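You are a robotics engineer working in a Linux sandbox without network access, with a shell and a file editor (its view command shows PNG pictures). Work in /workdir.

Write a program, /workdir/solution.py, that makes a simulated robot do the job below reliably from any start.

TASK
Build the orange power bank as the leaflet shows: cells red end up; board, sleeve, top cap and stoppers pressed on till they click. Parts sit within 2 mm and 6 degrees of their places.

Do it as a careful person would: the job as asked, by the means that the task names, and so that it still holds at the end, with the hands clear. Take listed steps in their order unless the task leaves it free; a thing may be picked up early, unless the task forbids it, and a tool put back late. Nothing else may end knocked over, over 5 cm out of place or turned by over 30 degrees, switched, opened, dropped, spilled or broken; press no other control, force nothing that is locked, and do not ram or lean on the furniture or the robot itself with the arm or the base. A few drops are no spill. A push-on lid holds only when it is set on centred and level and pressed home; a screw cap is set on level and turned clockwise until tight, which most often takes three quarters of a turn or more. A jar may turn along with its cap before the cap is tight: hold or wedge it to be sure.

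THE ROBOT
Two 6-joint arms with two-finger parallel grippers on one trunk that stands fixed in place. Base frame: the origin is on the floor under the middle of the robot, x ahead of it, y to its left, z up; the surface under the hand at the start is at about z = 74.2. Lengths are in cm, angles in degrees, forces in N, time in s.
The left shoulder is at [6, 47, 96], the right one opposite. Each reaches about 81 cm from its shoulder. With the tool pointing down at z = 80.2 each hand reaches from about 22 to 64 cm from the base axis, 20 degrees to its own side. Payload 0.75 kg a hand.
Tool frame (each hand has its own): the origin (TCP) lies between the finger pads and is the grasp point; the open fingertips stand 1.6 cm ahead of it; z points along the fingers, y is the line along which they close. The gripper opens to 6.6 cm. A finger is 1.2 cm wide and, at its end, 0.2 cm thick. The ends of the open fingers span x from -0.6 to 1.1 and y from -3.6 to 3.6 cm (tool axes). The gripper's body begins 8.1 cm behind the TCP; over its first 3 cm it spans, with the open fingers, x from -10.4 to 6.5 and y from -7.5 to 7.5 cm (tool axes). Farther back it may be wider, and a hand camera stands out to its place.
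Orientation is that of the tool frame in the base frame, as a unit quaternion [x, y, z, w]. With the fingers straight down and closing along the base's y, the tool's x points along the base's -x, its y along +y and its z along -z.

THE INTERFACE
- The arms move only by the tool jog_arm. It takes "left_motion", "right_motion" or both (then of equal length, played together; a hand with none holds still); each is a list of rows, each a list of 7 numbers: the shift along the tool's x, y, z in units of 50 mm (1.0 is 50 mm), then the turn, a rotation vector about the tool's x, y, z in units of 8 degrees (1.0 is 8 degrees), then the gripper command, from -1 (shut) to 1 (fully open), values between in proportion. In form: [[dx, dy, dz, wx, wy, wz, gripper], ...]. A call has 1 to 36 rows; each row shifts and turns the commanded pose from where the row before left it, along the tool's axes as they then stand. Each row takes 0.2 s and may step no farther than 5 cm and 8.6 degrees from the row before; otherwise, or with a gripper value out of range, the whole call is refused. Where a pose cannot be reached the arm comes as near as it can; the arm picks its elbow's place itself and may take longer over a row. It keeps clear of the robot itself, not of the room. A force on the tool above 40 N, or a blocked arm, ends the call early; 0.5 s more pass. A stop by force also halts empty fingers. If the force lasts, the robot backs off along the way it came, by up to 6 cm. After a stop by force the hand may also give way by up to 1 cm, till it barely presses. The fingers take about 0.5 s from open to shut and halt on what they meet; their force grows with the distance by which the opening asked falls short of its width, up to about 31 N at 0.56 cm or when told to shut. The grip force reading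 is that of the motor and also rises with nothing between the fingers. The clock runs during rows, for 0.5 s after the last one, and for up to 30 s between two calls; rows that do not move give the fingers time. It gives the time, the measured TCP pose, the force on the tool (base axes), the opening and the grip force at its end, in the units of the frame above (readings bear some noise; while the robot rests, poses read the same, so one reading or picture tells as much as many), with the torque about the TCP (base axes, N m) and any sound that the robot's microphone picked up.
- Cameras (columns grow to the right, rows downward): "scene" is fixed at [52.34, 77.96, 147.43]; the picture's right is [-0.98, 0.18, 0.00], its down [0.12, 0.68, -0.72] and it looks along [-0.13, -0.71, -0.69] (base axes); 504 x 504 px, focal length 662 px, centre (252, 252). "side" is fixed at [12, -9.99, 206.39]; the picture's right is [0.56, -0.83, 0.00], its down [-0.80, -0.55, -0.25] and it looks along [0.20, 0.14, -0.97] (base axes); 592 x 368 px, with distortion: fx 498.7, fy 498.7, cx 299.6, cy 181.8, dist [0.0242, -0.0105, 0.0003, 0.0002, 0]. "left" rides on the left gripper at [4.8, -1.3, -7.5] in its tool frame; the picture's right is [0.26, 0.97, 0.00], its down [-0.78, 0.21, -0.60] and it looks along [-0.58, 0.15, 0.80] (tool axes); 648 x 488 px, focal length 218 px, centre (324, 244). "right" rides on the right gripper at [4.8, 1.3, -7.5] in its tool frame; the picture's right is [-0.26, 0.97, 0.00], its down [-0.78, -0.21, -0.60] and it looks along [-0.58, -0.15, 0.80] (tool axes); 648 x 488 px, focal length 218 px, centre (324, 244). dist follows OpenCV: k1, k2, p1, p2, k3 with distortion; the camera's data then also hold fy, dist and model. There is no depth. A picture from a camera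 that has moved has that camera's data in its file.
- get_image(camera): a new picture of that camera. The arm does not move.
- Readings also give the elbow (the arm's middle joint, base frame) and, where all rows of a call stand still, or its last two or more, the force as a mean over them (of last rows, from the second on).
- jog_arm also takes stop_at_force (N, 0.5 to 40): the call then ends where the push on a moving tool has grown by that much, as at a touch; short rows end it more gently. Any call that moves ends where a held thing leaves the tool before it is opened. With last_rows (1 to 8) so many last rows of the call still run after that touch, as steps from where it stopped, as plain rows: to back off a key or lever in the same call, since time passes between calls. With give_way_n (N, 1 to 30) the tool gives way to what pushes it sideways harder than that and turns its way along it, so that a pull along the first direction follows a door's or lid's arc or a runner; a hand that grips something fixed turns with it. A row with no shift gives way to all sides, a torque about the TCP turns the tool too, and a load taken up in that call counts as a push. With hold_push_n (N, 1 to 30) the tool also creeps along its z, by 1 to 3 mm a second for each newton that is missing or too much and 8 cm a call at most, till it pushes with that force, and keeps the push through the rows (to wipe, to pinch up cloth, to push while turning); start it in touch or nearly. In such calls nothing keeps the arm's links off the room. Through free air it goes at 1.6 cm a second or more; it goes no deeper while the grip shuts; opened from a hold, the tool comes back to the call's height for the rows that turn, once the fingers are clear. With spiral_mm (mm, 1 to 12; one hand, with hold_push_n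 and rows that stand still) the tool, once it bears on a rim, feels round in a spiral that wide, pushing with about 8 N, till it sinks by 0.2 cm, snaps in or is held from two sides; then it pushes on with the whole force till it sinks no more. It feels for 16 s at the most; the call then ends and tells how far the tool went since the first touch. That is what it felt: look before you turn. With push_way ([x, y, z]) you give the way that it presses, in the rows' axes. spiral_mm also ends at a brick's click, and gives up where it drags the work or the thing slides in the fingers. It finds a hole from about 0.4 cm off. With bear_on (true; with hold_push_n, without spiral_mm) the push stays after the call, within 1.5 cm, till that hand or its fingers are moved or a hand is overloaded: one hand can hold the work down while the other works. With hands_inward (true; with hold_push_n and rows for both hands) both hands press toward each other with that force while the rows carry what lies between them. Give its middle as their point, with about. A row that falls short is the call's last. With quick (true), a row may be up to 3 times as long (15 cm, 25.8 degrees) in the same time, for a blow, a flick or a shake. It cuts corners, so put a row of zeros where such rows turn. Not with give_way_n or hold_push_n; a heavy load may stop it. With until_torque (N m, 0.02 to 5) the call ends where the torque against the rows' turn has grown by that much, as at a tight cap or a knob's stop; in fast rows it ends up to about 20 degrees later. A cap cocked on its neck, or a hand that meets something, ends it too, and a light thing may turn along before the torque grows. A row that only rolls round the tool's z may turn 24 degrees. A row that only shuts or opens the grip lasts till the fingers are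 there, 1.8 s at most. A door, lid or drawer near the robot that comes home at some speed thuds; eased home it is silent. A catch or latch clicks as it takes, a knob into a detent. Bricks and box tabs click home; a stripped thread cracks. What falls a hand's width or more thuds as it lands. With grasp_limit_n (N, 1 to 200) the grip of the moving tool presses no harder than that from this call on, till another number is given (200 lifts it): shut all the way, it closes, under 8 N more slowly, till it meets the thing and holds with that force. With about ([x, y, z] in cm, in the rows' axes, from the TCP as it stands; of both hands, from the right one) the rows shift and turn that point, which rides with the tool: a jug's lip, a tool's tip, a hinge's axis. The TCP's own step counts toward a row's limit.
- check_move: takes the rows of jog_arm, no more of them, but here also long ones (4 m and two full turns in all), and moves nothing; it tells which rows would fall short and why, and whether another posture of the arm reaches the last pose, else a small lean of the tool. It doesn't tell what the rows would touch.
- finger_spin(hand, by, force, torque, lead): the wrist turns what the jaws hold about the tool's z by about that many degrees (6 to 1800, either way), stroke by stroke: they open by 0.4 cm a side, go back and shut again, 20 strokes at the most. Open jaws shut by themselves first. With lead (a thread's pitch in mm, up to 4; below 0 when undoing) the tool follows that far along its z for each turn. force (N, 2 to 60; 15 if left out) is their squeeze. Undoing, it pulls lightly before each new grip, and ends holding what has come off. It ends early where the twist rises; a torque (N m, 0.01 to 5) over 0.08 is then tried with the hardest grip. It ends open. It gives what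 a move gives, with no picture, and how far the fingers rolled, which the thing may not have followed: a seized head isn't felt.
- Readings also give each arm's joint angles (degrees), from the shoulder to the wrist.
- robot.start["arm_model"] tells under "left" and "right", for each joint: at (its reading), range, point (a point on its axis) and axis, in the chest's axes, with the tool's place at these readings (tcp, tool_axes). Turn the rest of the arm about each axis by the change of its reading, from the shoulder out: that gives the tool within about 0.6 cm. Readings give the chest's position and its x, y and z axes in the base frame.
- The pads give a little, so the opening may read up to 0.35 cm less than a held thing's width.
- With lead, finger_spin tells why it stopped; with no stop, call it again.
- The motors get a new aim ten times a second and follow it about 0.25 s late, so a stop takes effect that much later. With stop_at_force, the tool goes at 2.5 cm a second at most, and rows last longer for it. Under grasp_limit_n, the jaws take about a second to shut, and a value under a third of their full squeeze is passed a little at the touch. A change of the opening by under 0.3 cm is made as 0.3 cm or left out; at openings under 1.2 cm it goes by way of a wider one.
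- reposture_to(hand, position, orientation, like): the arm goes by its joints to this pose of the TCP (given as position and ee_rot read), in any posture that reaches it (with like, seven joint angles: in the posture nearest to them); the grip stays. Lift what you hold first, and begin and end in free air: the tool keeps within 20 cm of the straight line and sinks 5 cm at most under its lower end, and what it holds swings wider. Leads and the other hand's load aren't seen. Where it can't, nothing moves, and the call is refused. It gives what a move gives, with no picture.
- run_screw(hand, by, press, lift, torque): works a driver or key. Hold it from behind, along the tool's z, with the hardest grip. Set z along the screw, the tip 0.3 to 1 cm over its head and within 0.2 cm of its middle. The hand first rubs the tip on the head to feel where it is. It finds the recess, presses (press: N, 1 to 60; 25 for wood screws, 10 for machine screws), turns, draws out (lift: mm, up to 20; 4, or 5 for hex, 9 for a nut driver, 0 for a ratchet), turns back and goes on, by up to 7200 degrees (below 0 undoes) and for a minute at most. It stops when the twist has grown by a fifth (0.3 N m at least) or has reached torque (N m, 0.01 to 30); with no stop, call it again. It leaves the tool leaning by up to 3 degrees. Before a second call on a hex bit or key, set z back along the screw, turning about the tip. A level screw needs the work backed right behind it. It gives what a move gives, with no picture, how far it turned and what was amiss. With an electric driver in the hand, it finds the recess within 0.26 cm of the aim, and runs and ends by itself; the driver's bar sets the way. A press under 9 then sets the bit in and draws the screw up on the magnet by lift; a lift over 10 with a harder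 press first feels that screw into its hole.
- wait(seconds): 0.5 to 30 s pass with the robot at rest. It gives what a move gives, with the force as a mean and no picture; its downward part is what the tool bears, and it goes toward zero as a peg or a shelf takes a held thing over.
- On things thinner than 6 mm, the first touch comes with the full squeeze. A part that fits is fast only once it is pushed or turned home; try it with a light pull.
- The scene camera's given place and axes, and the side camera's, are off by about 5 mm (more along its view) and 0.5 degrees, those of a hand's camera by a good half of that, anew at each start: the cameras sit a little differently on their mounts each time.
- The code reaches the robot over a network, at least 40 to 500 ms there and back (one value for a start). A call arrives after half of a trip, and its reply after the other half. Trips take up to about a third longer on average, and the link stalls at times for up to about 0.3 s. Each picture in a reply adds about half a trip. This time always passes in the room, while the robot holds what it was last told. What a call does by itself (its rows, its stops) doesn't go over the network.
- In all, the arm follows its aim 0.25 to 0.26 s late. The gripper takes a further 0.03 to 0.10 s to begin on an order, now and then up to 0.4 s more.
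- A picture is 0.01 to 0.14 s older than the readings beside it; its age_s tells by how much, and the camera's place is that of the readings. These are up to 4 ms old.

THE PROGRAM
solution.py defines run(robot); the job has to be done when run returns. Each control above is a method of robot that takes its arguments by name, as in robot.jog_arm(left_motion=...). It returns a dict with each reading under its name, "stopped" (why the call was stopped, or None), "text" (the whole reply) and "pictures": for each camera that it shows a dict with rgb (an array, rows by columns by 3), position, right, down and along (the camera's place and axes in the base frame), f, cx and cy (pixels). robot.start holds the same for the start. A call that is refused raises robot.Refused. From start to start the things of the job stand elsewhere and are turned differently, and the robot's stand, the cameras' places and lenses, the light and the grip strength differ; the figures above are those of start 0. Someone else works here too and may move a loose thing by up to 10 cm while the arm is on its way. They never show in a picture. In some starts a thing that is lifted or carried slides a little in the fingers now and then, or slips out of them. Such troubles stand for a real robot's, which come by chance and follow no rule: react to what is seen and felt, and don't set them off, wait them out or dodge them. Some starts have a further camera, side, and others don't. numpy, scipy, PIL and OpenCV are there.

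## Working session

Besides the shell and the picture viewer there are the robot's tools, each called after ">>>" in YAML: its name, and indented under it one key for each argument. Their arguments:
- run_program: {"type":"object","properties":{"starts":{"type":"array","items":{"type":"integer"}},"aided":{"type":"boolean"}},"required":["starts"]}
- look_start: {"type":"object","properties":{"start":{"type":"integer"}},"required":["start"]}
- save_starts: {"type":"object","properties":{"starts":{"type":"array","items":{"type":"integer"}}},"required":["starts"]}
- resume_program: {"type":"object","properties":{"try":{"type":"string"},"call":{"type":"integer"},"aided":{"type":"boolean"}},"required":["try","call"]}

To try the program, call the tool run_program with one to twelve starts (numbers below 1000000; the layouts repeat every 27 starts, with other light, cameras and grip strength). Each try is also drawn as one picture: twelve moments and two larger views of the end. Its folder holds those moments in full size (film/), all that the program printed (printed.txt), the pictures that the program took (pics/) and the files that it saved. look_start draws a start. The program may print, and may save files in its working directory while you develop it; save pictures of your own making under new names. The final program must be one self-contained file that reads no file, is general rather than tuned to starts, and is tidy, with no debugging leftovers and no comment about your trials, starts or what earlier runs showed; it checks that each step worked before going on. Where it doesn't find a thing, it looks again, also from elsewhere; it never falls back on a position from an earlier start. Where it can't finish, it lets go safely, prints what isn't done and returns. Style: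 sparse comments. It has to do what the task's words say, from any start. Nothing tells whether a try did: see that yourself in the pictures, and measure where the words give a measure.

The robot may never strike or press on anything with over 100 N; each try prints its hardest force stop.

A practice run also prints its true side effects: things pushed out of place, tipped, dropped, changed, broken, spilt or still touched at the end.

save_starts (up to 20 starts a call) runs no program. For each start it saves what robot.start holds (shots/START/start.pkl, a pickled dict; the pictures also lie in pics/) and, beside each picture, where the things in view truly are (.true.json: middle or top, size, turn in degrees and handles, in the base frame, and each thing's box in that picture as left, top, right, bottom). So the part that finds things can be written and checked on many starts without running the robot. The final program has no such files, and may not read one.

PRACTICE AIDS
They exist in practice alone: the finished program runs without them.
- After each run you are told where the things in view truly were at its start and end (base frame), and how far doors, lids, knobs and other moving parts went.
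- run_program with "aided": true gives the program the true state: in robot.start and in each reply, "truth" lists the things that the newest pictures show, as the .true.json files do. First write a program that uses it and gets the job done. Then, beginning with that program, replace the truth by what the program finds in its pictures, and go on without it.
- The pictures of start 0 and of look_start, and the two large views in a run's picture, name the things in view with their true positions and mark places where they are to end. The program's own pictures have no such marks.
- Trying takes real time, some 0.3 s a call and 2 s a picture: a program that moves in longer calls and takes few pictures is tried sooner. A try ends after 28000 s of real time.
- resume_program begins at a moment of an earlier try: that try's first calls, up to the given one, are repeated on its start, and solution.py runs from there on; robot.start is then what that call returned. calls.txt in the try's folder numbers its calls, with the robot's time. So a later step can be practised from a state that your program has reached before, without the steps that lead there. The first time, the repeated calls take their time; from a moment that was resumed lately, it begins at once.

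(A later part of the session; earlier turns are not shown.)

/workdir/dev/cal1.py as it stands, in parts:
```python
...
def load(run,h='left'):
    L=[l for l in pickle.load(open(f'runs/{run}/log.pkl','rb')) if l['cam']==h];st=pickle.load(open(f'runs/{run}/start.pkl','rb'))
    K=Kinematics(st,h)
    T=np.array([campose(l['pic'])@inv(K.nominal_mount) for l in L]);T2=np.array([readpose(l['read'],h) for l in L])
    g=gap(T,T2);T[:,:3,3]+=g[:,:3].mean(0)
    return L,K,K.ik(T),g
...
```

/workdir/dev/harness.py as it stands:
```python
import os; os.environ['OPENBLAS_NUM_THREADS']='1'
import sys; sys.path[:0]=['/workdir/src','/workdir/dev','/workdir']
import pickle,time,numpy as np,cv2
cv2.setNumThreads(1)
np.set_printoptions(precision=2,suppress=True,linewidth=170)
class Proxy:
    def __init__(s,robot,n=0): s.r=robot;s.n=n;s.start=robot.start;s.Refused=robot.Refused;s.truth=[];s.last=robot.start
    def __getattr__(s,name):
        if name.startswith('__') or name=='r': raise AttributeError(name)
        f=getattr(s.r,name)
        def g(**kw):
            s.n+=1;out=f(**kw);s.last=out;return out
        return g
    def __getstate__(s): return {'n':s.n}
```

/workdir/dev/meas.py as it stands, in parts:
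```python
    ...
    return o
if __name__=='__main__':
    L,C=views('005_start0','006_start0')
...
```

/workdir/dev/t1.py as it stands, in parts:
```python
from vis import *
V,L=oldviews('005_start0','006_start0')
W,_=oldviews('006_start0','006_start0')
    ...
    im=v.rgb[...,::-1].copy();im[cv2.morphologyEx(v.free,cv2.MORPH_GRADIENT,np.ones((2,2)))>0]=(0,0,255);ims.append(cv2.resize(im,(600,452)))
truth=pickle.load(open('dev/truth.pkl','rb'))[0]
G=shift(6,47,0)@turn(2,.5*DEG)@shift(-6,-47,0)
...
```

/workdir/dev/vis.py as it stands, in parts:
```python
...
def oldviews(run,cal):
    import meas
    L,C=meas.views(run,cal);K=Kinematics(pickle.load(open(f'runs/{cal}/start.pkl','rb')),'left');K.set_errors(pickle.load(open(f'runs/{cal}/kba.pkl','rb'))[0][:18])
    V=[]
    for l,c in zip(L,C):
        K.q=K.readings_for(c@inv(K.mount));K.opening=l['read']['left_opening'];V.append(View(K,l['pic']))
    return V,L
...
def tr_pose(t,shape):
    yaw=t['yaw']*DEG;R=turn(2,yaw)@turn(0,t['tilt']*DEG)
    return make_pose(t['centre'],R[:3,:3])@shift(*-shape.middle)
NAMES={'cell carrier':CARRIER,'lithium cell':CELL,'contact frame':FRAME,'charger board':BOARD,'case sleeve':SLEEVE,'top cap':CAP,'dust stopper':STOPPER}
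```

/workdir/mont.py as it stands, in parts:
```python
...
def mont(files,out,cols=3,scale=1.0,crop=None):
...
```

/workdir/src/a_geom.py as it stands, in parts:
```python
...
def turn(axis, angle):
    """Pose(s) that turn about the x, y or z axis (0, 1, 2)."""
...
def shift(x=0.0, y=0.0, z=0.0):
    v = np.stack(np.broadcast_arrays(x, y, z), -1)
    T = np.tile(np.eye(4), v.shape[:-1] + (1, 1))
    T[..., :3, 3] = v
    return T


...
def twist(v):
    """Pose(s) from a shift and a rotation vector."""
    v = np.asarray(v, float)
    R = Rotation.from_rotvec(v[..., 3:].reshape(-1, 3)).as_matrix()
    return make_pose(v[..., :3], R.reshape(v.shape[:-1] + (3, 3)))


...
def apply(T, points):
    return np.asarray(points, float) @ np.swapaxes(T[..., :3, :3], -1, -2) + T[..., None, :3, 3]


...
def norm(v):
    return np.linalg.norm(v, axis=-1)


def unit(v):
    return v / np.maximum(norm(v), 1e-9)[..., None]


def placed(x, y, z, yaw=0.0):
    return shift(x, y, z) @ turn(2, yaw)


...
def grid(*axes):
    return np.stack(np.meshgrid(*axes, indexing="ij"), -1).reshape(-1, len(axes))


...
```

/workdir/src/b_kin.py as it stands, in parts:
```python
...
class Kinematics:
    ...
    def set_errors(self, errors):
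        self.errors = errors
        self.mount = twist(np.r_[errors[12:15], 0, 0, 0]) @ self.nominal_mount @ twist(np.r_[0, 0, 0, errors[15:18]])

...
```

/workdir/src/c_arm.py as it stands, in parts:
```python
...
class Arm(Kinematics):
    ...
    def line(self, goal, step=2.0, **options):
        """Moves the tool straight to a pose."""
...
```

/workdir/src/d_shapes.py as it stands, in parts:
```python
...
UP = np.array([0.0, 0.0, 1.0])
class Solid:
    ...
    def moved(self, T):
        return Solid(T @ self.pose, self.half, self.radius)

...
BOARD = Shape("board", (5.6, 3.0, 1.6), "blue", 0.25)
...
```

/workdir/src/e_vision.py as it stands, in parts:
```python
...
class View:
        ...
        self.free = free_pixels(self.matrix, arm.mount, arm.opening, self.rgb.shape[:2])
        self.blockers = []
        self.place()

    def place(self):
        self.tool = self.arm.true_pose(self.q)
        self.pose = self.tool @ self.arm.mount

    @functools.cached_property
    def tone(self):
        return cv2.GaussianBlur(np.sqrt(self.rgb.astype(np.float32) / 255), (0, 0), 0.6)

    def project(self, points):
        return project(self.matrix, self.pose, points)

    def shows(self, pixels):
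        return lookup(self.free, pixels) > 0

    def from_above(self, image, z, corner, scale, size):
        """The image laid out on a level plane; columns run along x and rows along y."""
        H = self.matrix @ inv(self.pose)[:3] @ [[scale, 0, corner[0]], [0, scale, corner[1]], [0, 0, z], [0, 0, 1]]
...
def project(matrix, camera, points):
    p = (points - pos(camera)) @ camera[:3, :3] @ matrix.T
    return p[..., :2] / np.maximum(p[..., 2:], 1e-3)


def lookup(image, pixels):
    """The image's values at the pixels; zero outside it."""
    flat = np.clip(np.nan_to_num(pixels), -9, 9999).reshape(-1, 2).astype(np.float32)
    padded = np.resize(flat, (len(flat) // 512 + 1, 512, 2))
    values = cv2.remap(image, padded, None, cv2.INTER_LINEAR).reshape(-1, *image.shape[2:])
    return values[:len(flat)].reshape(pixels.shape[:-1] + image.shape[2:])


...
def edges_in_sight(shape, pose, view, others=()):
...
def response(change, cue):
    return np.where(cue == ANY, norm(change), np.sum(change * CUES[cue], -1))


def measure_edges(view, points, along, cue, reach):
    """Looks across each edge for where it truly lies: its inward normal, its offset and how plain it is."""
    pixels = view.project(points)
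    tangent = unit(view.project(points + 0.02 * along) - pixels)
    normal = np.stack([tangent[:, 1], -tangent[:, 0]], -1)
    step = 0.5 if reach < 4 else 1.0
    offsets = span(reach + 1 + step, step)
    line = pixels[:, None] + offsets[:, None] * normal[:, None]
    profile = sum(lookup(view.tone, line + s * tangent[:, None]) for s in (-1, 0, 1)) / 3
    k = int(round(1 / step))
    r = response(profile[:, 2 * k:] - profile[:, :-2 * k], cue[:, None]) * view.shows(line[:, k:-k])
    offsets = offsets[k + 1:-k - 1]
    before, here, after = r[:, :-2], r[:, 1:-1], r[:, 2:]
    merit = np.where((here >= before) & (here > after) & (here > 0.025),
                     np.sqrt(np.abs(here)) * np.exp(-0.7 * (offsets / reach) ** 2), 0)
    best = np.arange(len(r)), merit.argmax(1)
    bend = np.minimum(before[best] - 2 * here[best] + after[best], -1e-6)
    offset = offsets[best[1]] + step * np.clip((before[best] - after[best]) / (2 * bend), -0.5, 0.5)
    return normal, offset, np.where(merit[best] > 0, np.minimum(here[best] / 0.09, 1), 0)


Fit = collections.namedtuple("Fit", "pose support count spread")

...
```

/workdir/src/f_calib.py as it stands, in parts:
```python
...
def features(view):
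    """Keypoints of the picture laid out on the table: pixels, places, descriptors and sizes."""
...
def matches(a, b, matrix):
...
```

>>> run_program:
  starts: [14]
  aided: true

```text
start 14: the program ran to its end; ended at 43 s after 29 calls; force stops 0; side effects: none; picture: runs/015_start14/film.png
truly, at the start (base frame, cm): cell carrier middle [42.8, 19.0, 75.4], turned -141.0 degrees; lithium cell middle [53.8, 30.0, 77.4], turned 82.0 degrees; lithium cell middle [54.1, 35.4, 77.4], turned 140.0 degrees; lithium cell middle [56.7, 12.2, 77.4], turned 180.0 degrees; lithium cell middle [31.9, 32.3, 77.4], turned 50.0 degrees; lithium cell middle [31.2, 37.4, 77.4], turned 164.0 degrees; lithium cell middle [36.1, 27.9, 77.4], turned -104.0 degrees; contact frame middle [53.5, 19.2, 74.8], turned 39.0 degrees; charger board middle [31.3, 16.0, 75.7], turned 41.0 degrees; case sleeve middle [44.1, 7.7, 76.8], turned -84.0 degrees; top cap middle [53.5, 45.5, 74.7], turned 95.0 degrees; dust stopper middle [26.1, 33.3, 74.8], turned 60.0 degrees; dust stopper middle [28.8, 5.8, 74.8], turned -98.0 degrees; upper cover middle [28.5, -9.0, 74.7], turned -90.0 degrees; back shell middle [45.5, -9.5, 75.1], turned -90.0 degrees; lower cover middle [28.5, -19.0, 74.7], turned -90.0 degrees
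truly, at the end (base frame, cm): cell carrier middle [42.8, 19.0, 75.4], turned -141.0 degrees; lithium cell middle [53.8, 30.0, 77.4], turned 82.0 degrees; lithium cell middle [54.1, 35.4, 77.4], turned 140.0 degrees; lithium cell middle [56.7, 12.2, 77.4], turned 180.0 degrees; lithium cell middle [31.9, 32.3, 77.4], turned 50.0 degrees; lithium cell middle [31.2, 37.4, 77.4], turned 164.0 degrees; lithium cell middle [36.1, 27.9, 77.4], turned -104.0 degrees; contact frame middle [53.5, 19.2, 74.8], turned 39.0 degrees; charger board middle [31.3, 16.0, 75.7], turned 41.0 degrees; case sleeve middle [44.1, 7.7, 76.8], turned -84.0 degrees; top cap middle [53.5, 45.5, 74.7], turned 95.0 degrees; dust stopper middle [26.1, 33.3, 74.8], turned 60.0 degrees; dust stopper middle [28.8, 5.8, 74.8], turned -98.0 degrees; speaker box middle [28.5, -32.0, 75.2], turned -90.0 degrees; leaflet middle [75.0, 22.7, 87.3], turned -85.0 degrees; camera window middle [28.0, -26.0, 75.1], turned -90.0 degrees
[ 0.08 -0.03  0.01] [ 0.06 -0.02 -0.03] [ 0.08 -0.05 -0.02] [ 0.06 -0.1  -0.02] [ 0.05 -0.09 -0.02] [ 0.07 -0.08 -0.02] [ 0.02 -0.06 -0.01] [ 0.06 -0.07 -0.  ] [ 0.08 -0.04 -0.01] [ 0.09 -0.04 -0.01] [ 0.06 -0.05 -0.01] [ 0.06 -0.07 -0.02] [ 0.07 -0.04 -0.04] [ 0.04 -0.05 -0.01] dict_keys(['stopped', 'text', 'taken', 'truth', 'pictures']) taken
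4.273399368000001 (array([0.25, 0.69]), 256) 155 [ 0.   -0.38 -0.28 -0.66  3.31 -0.41  0.   -0.03  0.05  0.18 -0.35  0.  ] [-0.22  0.15  0.14] [0.12 0.12 0.07] [[ 0.06 -0.02  0.49 -0.4  -0.29  0.1 ]
 [ 0.12 -0.42  0.09  0.01 -0.5   0.26]] 29
```

```bash
cd /workdir; cat > dev/t2.py <<'E'
from vis import *
from harness import *
from g_plan import *
import f_calib
L,R,V,P,n=pickle.load(open(f'runs/{sys.argv[1]}/survey.pkl','rb'))
ims=[]
for v in V:
    im=v.rgb[...,::-1].copy()
    px=v.project(P)
    for p in px[v.shows(px)]: cv2.circle(im,(int(p[0]),int(p[1])),2,(0,0,255),-1)
    ims.append(im)
mont(ims,'v/a.png',4,.62)
L.set_errors(np.zeros(18))
for v in V:v.place()
t=time.time();F=[features(v) for v in V];print([len(f[0]) for f in F],time.time()-t)
print(np.array([[len(matches(a,b,V[0].matrix)) if a is not b else 0 for b in F] for a in F]))
print(np.sqrt(np.diag(np.linalg.inv(L.cal_info[2])))/np.r_[[DEG]*12,1,1,1,[DEG]*3])
print(np.histogram(P[:,2],np.arange(73.5,77,.1))[0])
E
python3 dev/t2.py 015_start14
```

```text
[663, 605, 540, 658, 583, 483, 745, 660, 781, 709, 660, 680, 613, 635] 2.220726490020752
[[ 0 52 21 45 24  0 18 14 13 16 16 28 36 28]
 [52  0 41 16 11  0 14  0  0  0 14 13 24 12]
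 [26 31  0  0 17 10  0  0  0  0  0  0 15 11]
 [42 15  0  0 29 18 60 20 11 42 21 55 35 27]
 [24 10 11 28  0 16  0  0  0  0 11 12 21 39]
 [10  0  0 14 17  0  0  0  0  0 11  0 13 13]
 [23 14  0 53  0  0  0 54 31 62 23 55 13  0]
 [12  0  0 19  0  0 58  0 36 19 26 16  0  0]
 [14  0  0 11  0  0 28 39  0 26 12 33 10  0]
 [23 10  0 45  0  0 64 18 26  0 31 85 21  0]
 [17 16 10 23  0 11 31 30 11 31  0 43 16  0]
 [29 17  0 57 12  0 60 18 34 75 39  0 31 10]
 [39 23 12 30 23 11 14  0 10 20 14 31  0 25]
 [25 14 13 27 40 16  0  0  0  0 10 12 26  0]]
[0.49 0.24 0.19 0.04 0.05 0.3  0.01 0.01 0.06 0.19 0.21 0.01 0.02 0.03 0.06 0.04 0.18 0.24]
[ 0  0  0  1  0  1  0  1  3  9  0  0  3  4  1  0  2 11  0  6  4  9  3  4  0  2 11  2  5  9  8  0  1  0]
```

View /workdir/v/a.png

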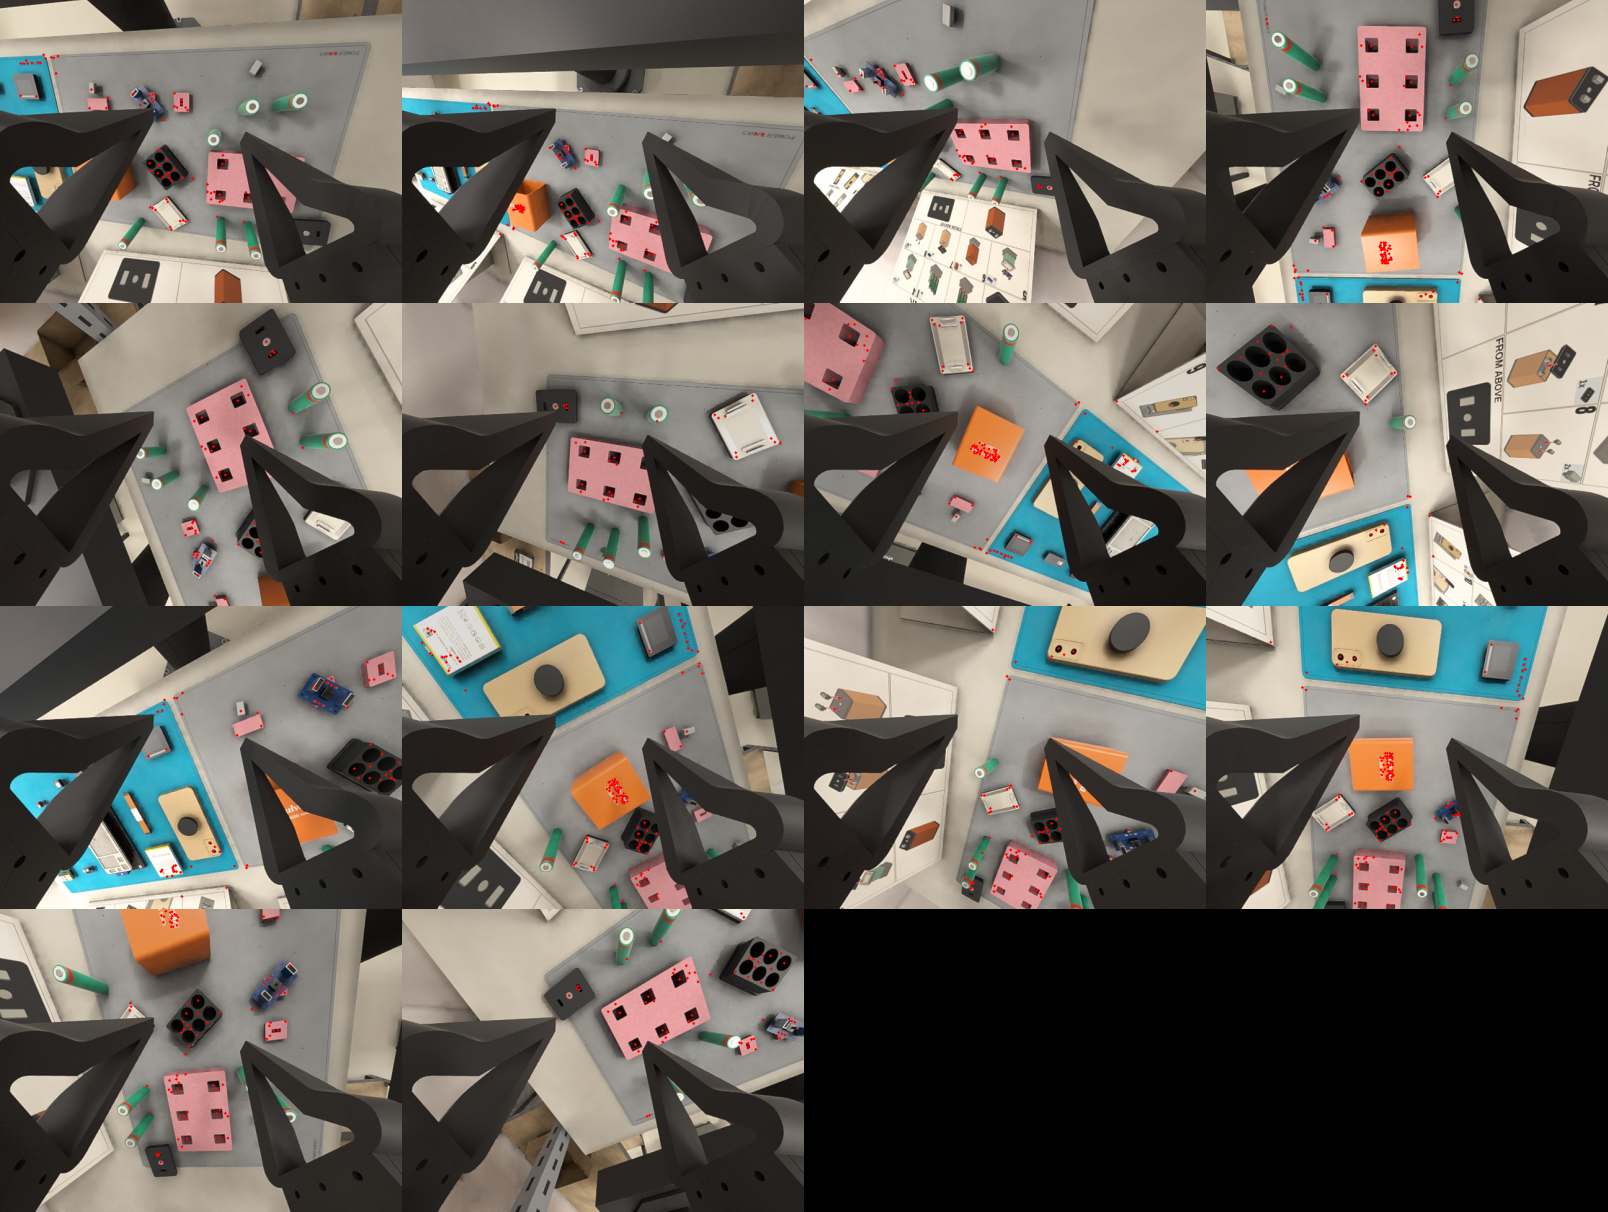

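```bash
cd /workdir; python3 - <<'E'
s=open('src/e_vision.py').read()
a=s.index('Fit = collections')
s=s[:a]+'''def edge_terms(view, pose, sight, centre, slack):
    """Normal equations for a small move of a part about a centre, and how many edge samples agree."""
    points, along, cue, _ = sight
    if len(points) < 6:
        return np.zeros((6, 6)), np.zeros(6), 0, 0
    points = apply(pose, points)
    local = (points - pos(view.pose)) @ view.pose[:3, :3]
    zoom = view.matrix[0, 0] / np.maximum(local[:, 2], 1)
    reach = np.clip(slack * np.median(zoom), 2, 24)
    normal, offset, plain = measure_edges(view, points, along @ pose[:3, :3].T, cue, reach)
    slope = np.c_[normal, -np.sum(normal * local[:, :2], 1) / local[:, 2]] * zoom[:, None] @ view.pose[:3, :3].T
    J = np.c_[slope, np.cross(points - centre, slope)]
    scale = 0.6 * reach if slack else 0.7
    weight = plain / (1 + (offset / scale) ** 2) ** 2 / scale ** 2
    agree = np.sum(np.minimum(2 * plain, 1) * np.exp(-0.5 * (offset / 0.9) ** 2))
    return J.T @ (weight[:, None] * J), J.T @ (weight * offset), agree, len(points)


def nudged(pose, centre, move):
    return shift(*centre + move[:3]) @ twist(np.r_[0, 0, 0, move[3:]]) @ shift(*-centre) @ pose


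Fit = collections.namedtuple("Fit", "pose support count spread")


def fit(shape, guess, views, spread, others=(), slack=0.4, axes=np.eye(3)):
    """Fits a part's edges to pictures. Spread is how far, along and about the axes, it may be from the guess."""
    pose, middle, axes = guess, shift(*shape.middle), np.kron(np.eye(2), axes)
    prior = axes @ np.diag(1 / np.asarray(spread, float) ** 2) @ axes.T
    for k, share in enumerate([1, 1, 0.7, 0.5, 0.3, 0.2, 0, 0, 0]):
        if k % 3 == 0:
            sights = [edges_in_sight(shape, pose, view, others) for view in views]
        centre = pos(pose @ middle)
        terms = [edge_terms(view, pose, sight, centre, share * slack) for view, sight in zip(views, sights)]
        H, g, agree, count = (sum(term[i] for term in terms) for i in range(4))
        pose = nudged(pose, centre, np.linalg.solve(H + prior, g + prior @ gap(pose @ middle, guess @ middle)))
    return Fit(pose, agree / max(count, 1), count, np.sqrt(np.diag(np.linalg.inv(H + prior))))
'''
open('src/e_vision.py','w').write(s)
E
cat > dev/dims.py <<'E'
"""per-group dimension regression"""
from vis import *
from harness import *
from g_plan import *
def regress(shape,sets,reach=2.5):
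    ng=shape.group.max()+1;n=ng*3;H=np.eye(n)/.15**2;g=np.zeros(n);cnt=np.zeros(ng);ok=np.zeros(ng)
    cen=np.array([shape.samples[shape.group==k,0].mean(0) for k in range(ng)])
    for pose,views,others in sets:
        Js=[];ws=[];os_=[]
        for v in views:
            P,A,cue,idx=edges_in_sight(shape,pose,v,others)
            if len(P)<6: continue
            W=apply(pose,P);loc=(W-pos(v.pose))@v.pose[:3,:3];zoom=218.4/loc[:,2]
            nm,off,pl=measure_edges(v,W,A@pose[:3,:3].T,cue,max(reach,.12*np.median(zoom)))
            sl=np.c_[nm,-np.sum(nm*loc[:,:2],1)/loc[:,2]]*zoom[:,None]@v.pose[:3,:3].T@pose[:3,:3]
            G=shape.group[idx];d=P-cen[G];t=shape.samples[idx,1];out=np.where(np.abs(t[:,2:])>.5,unit(shape.samples[idx,2]+shape.samples[idx,3]),np.cross(t,UP));out=np.abs(out)*np.sign(d)
            J=np.zeros((len(P),n+6));r=np.arange(len(P))
            J[r,G*3]=sl[:,0]*out[:,0];J[r,G*3+1]=sl[:,1]*out[:,1];J[r,G*3+2]=sl[:,2]
            J[:,n:]=np.c_[sl,np.cross(P-shape.middle,sl)]
            Js.append(J);ws.append(pl);os_.append(off);np.add.at(cnt,G,1);np.add.at(ok,G,pl>.3)
        if not Js: continue
        J=np.vstack(Js);pl=np.concatenate(ws);off=np.concatenate(os_);x=np.zeros(n+6)
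        pr=np.diag(1/np.r_[[.15]*n,.3,.3,.01,.002,.002,.1]**2)
        for it in range(8):
            w=pl/(1+((off-J@x)/(1.5 if it<3 else .6))**2)**2*3;x=np.linalg.solve(J.T@(w[:,None]*J)+pr,J.T@(w*off))
        HH=J.T@(w[:,None]*J);gg=J.T@(w*off);S=np.linalg.inv(HH[n:,n:]+pr[n:,n:])
        H+=HH[:n,:n]-HH[:n,n:]@S@HH[n:,:n];g+=gg[:n]-HH[:n,n:]@S@gg[n:]
    x=np.linalg.solve(H,g).reshape(-1,3);sd=np.sqrt(np.diag(np.linalg.inv(H))).reshape(-1,3)
    for k in range(ng):
        P=shape.samples[shape.group==k,0]
        print(shape.name,k,'at',cen[k],'size',np.ptp(P,axis=0)[:2],'->',np.ptp(P,axis=0)[:2]+2*x[k,:2],'z %.2f'%(cen[k,2]+x[k,2]),'sd',sd[k],'n %d ok %.2f'%(cnt[k],ok[k]/max(cnt[k],1)))
if __name__=='__main__':
    V,_=oldviews('005_start0','006_start0');W,_=oldviews('006_start0','006_start0')
    truth=pickle.load(open('dev/truth.pkl','rb'))[0];G=shift(6,47,0)@turn(2,.5*DEG)@shift(-6,-47,0)
    parts=[(NAMES[t['name']],G@tr_pose(t,NAMES[t['name']])) for t in truth if t['name'] in NAMES]
    parts=[(s,G@placed(28.3,10.7,74.6,-25*DEG)@turn(1,-10*DEG) if s is BOARD else T) for s,T in parts]
    sets={}
    for i,(sh,T) in enumerate(parts):
        if len(sys.argv)>1 and sh.name not in sys.argv: continue
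        oth=[s.moved(P) for j,(p,P) in enumerate(parts) if j!=i for s in p.solids]
        vs=sorted(V[:9]+W,key=lambda v:norm(pos(v.pose)-pos(T))+100*(not v.shows(v.project(apply(T,sh.samples[:,0]))).mean()>.6))[:22]
        f=fit(sh,T,vs,[.5,.5,.1,.1,.1,.1] if sh is BOARD else [.5,.5,.002,.0005,.0005,.1],oth);print(sh.name,gap(T,f.pose)[:3],f.support)
        sets.setdefault(sh,[]).append((f.pose,vs,oth))
    for sh in sets: regress(sh,sets[sh])
E
python3 dev/dims.py
```

```text
carrier [-0.047 -0.265  0.001] 0.7751855888496586
cell [ 0.488 -0.393  0.001] 0.3136867103170075
cell [ 0.343 -0.513  0.002] 0.673118112677618
cell [ 0.237 -0.519  0.002] 0.6353140551036057
cell [ 0.487 -0.431  0.002] 0.6631998394088735
cell [ 0.287 -0.31   0.001] 0.686458282552672
cell [ 0.231 -0.391  0.002] 0.6530433630928734
frame [ 0.007 -0.433  0.003] 0.6488092905511537
board [ 0.213 -0.202  0.124] 0.7197386814632376
sleeve [ 0.162 -0.497  0.003] 0.7910527041735709
cap [ 0.182 -0.377  0.003] 0.8588562720247561
stopper [-0.035 -0.418 -0.001] 0.6900535670118615
stopper [0.117 0.168 0.   ] 0.3214617531180829
carrier 0 at [ 0.  -0.   0.4] size [7.4 5.2] -> [7.423 5.241] z 0.38 sd [0.008 0.007 0.024] n 169 ok 0.98
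carrier 1 at [ 0. -0.  0.] size [7.4 5.2] -> [7.315 5.106] z 0.01 sd [0.006 0.008 0.014] n 563 ok 0.99
carrier 2 at [0.  0.  2.4] size [6.86 4.66] -> [6.878 4.685] z 2.37 sd [0.006 0.007 0.014] n 705 ok 0.80
carrier 3 at [0.  0.  1.4] size [6.855 4.655] -> [6.83  4.625] z 1.40 sd [0.009 0.018 0.15 ] n 185 ok 0.95
carrier 4 at [-2.2  1.1  2.4] size [1.834 1.834] -> [1.776 1.771] z 2.39 sd [0.006 0.007 0.012] n 314 ok 1.00
carrier 5 at [-0.   1.1  2.4] size [1.834 1.834] -> [1.781 1.772] z 2.39 sd [0.006 0.007 0.012] n 342 ok 1.00
carrier 6 at [2.2 1.1 2.4] size [1.834 1.834] -> [1.779 1.778] z 2.39 sd [0.006 0.007 0.012] n 327 ok 0.99
carrier 7 at [-2.2 -1.1  2.4] size [1.834 1.834] -> [1.777 1.775] z 2.40 sd [0.006 0.007 0.012] n 311 ok 1.00
carrier 8 at [-0.  -1.1  2.4] size [1.834 1.834] -> [1.767 1.787] z 2.40 sd [0.006 0.007 0.012] n 328 ok 0.99
carrier 9 at [ 2.2 -1.1  2.4] size [1.834 1.834] -> [1.779 1.788] z 2.40 sd [0.006 0.007 0.013] n 299 ok 1.00
cell 0 at [-0.   0.   6.5] size [1.785 1.785] -> [1.841 1.824] z 6.53 sd [0.003 0.003 0.007] n 1652 ok 0.86
cell 1 at [-0.  0.  0.] size [1.785 1.785] -> [1.732 1.714] z 0.27 sd [0.006 0.005 0.011] n 1355 ok 0.90
cell 2 at [-0.   -0.    3.25] size [1.785 1.785] -> [1.745 1.752] z 3.25 sd [0.002 0.002 0.15 ] n 6741 ok 0.84
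cell 3 at [-0.  -0.   6.5] size [1.482 1.482] -> [1.454 1.453] z 6.55 sd [0.002 0.002 0.005] n 2513 ok 0.99
cell 4 at [-0.   0.   5.6] size [1.785 1.785] -> [1.899 1.877] z 5.88 sd [0.004 0.004 0.008] n 1353 ok 0.80
cell 5 at [-0.   0.   6.1] size [1.785 1.785] -> [1.761 1.752] z 6.32 sd [0.003 0.003 0.007] n 1341 ok 0.94
frame 0 at [ 0.  -0.   0.8] size [6.9 4.7] -> [6.892 4.741] z 0.87 sd [0.004 0.004 0.011] n 1288 ok 1.00
frame 1 at [ 0.  -0.   0.5] size [6.9 4.7] -> [6.861 4.494] z 0.54 sd [0.008 0.01  0.016] n 572 ok 0.98
frame 2 at [ 0. -0.  0.] size [6.9 4.7] -> [7.027 4.771] z 0.18 sd [0.011 0.009 0.016] n 571 ok 0.97
frame 3 at [ 0.  -1.9  0.8] size [5.6 0.6] -> [5.624 0.834] z 0.77 sd [0.011 0.004 0.013] n 777 ok 0.96
frame 4 at [-2.45  0.    1.1 ] size [0.4 2.4] -> [0.433 2.329] z 1.05 sd [0.008 0.019 0.014] n 345 ok 0.99
frame 5 at [-3.05  0.    1.2 ] size [0.2 1.8] -> [0.185 1.587] z 1.17 sd [0.011 0.023 0.016] n 259 ok 0.98
frame 6 at [0.  1.9 0.8] size [5.6 0.6] -> [5.621 0.592] z 0.87 sd [0.01  0.004 0.012] n 695 ok 0.96
frame 7 at [2.45 0.   1.1 ] size [0.4 2.4] -> [0.331 2.363] z 1.11 sd [0.006 0.018 0.015] n 306 ok 0.96
frame 8 at [3.05 0.   1.2 ] size [0.2 1.8] -> [0.312 1.729] z 1.29 sd [0.009 0.019 0.018] n 226 ok 0.97
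board 0 at [-0.   -0.    0.16] size [5.6 3. ] -> [5.591 3.03 ] z 0.15 sd [0.004 0.005 0.015] n 835 ok 0.82
board 1 at [-0. -0.  0.] size [5.6 3. ] -> [5.551 2.978] z -0.02 sd [0.008 0.006 0.019] n 494 ok 0.98
board 2 at [-2.  -0.   1.6] size [0.7  1.45] -> [0.691 1.442] z 1.59 sd [0.003 0.005 0.013] n 344 ok 0.94
board 3 at [-2.   0.   1.6] size [0.55 1.3 ] -> [0.405 1.15 ] z 1.63 sd [0.003 0.006 0.014] n 266 ok 1.00
board 4 at [ 2.  -0.   1.6] size [0.7  1.45] -> [0.726 1.457] z 1.59 sd [0.004 0.005 0.013] n 362 ok 0.97
board 5 at [2.  0.  1.6] size [0.55 1.3 ] -> [0.382 1.12 ] z 1.60 sd [0.004 0.007 0.015] n 282 ok 0.99
sleeve 0 at [-0.  -0.   8.7] size [7.4 5.2] -> [7.307 5.176] z 8.60 sd [0.01  0.016 0.013] n 432 ok 0.98
sleeve 1 at [-0. -0.  0.] size [7.4 5.2] -> [7.381 5.127] z -0.02 sd [0.007 0.017 0.012] n 595 ok 1.00
sleeve 2 at [-0.    0.    4.35] size [7.391 5.191] -> [7.365 5.118] z 4.35 sd [0.005 0.019 0.15 ] n 499 ok 1.00
sleeve 3 at [ 0.  -0.   8.7] size [7.04 4.84] -> [6.971 4.736] z 8.61 sd [0.05  0.049 0.092] n 48 ok 0.92
sleeve 4 at [ 0. -0.  0.] size [7.04 4.84] -> [7.183 4.91 ] z -0.07 sd [0.012 0.016 0.013] n 410 ok 0.99
cap 0 at [ 0. -0.  1.] size [7.4 5.2] -> [7.401 5.207] z 1.03 sd [0.004 0.004 0.013] n 769 ok 0.98
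cap 1 at [ 0.  -0.   0.5] size [7.4 5.2] -> [7.33  5.183] z 0.45 sd [0.006 0.005 0.014] n 565 ok 0.94
cap 2 at [-0.  0.  1.] size [0.97 0.97] -> [0.937 0.928] z 1.10 sd [0.008 0.008 0.014] n 171 ok 1.00
cap 3 at [-2.  0.  1.] size [0.55 1.28] -> [0.528 1.267] z 1.05 sd [0.005 0.007 0.013] n 251 ok 1.00
cap 4 at [2. 0. 1.] size [0.55 1.28] -> [0.537 1.265] z 1.04 sd [0.005 0.007 0.013] n 258 ok 1.00
stopper 0 at [-0.  -0.   1.2] size [1.  1.8] -> [0.911 1.749] z 1.17 sd [0.002 0.004 0.01 ] n 1547 ok 0.76
stopper 1 at [-0.  -0.   0.5] size [1.  1.8] -> [0.888 1.625] z 0.52 sd [0.008 0.015 0.021] n 725 ok 0.89
stopper 2 at [-0.    0.    0.85] size [0.998 1.798] -> [0.864 2.009] z 0.85 sd [0.006 0.013 0.15 ] n 347 ok 0.91
stopper 3 at [ 0.  -0.   0.5] size [0.45 1.2 ] -> [0.45 1.2 ] z 0.50 sd [0.15 0.15 0.15] n 0 ok 0.00
stopper 4 at [ 0. -0.  0.] size [0.45 1.2 ] -> [0.416 1.217] z 0.08 sd [0.019 0.029 0.031] n 170 ok 0.94
```

```bash
cd /workdir; python3 - <<'E'
s=open('src/e_vision.py').read()
s=s.replace('''    @functools.cached_property
    def tone(self):
        return cv2.GaussianBlur(np.sqrt(self.rgb.astype(np.float32) / 255), (0, 0), 0.6)

''','')
s=s.replace('''    profile = sum(lookup(view.tone, line + s * tangent[:, None]) for s in (-1, 0, 1)) / 3
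    k = int(round(1 / step))
    r = response(profile[:, 2 * k:] - profile[:, :-2 * k], cue[:, None]) * view.shows(line[:, k:-k])
''','''    profile = lookup(view.rgb, line + np.arange(-1.5, 2)[:, None, None, None] * tangent[:, None]).mean(0) / 255
    profile = gaussian_filter1d(profile, 0.6 / step, axis=1)
    k = int(round(1 / step))
    level = 2 * np.sqrt(gaussian_filter1d(profile.mean(2), 4 / step, axis=1) + 0.01)[:, k:-k]
    r = response(profile[:, 2 * k:] - profile[:, :-2 * k], cue[:, None]) / level * view.shows(line[:, k:-k])
''')
open('src/e_vision.py','w').write(s)
E
cat > dev/t3.py <<'E'
from vis import *
from harness import *
from g_plan import *
V,_=oldviews('005_start0','006_start0');W,_=oldviews('006_start0','006_start0')
def crop(v,p,r,gam=1,size=400):
    c=v.project(np.array([p]))[0];r=r*218/((p-pos(v.pose))@v.pose[:3,2])
    s=size/(2*r);M=np.array([[s,0,size/2-c[0]*s],[0,s,size/2-c[1]*s]])
    return cv2.warpAffine((255*(v.rgb[...,::-1]/255.)**gam).astype(np.uint8),M,(size,size),flags=cv2.INTER_CUBIC)
ims=[]
for p,r,g in (((50.85,-1.75,74.8),4.6,1.3),((42.1,-3.9,74.8),1.6,1),((28.7,10.6,75.5),3.6,.7)):
    p=np.array(p);vs=[v for v in V+W if v.shows(v.project(p+grid([-r/2,r/2],[-r/2,r/2],[0]))).all()]
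    vs.sort(key=lambda v:(p-pos(v.pose))@v.pose[:3,2]);ims+=[crop(v,p,r,g) for v in vs[:4]]
mont(ims,'v/a.png',4)
E
python3 dev/t3.py
```

```text
(no output)
```

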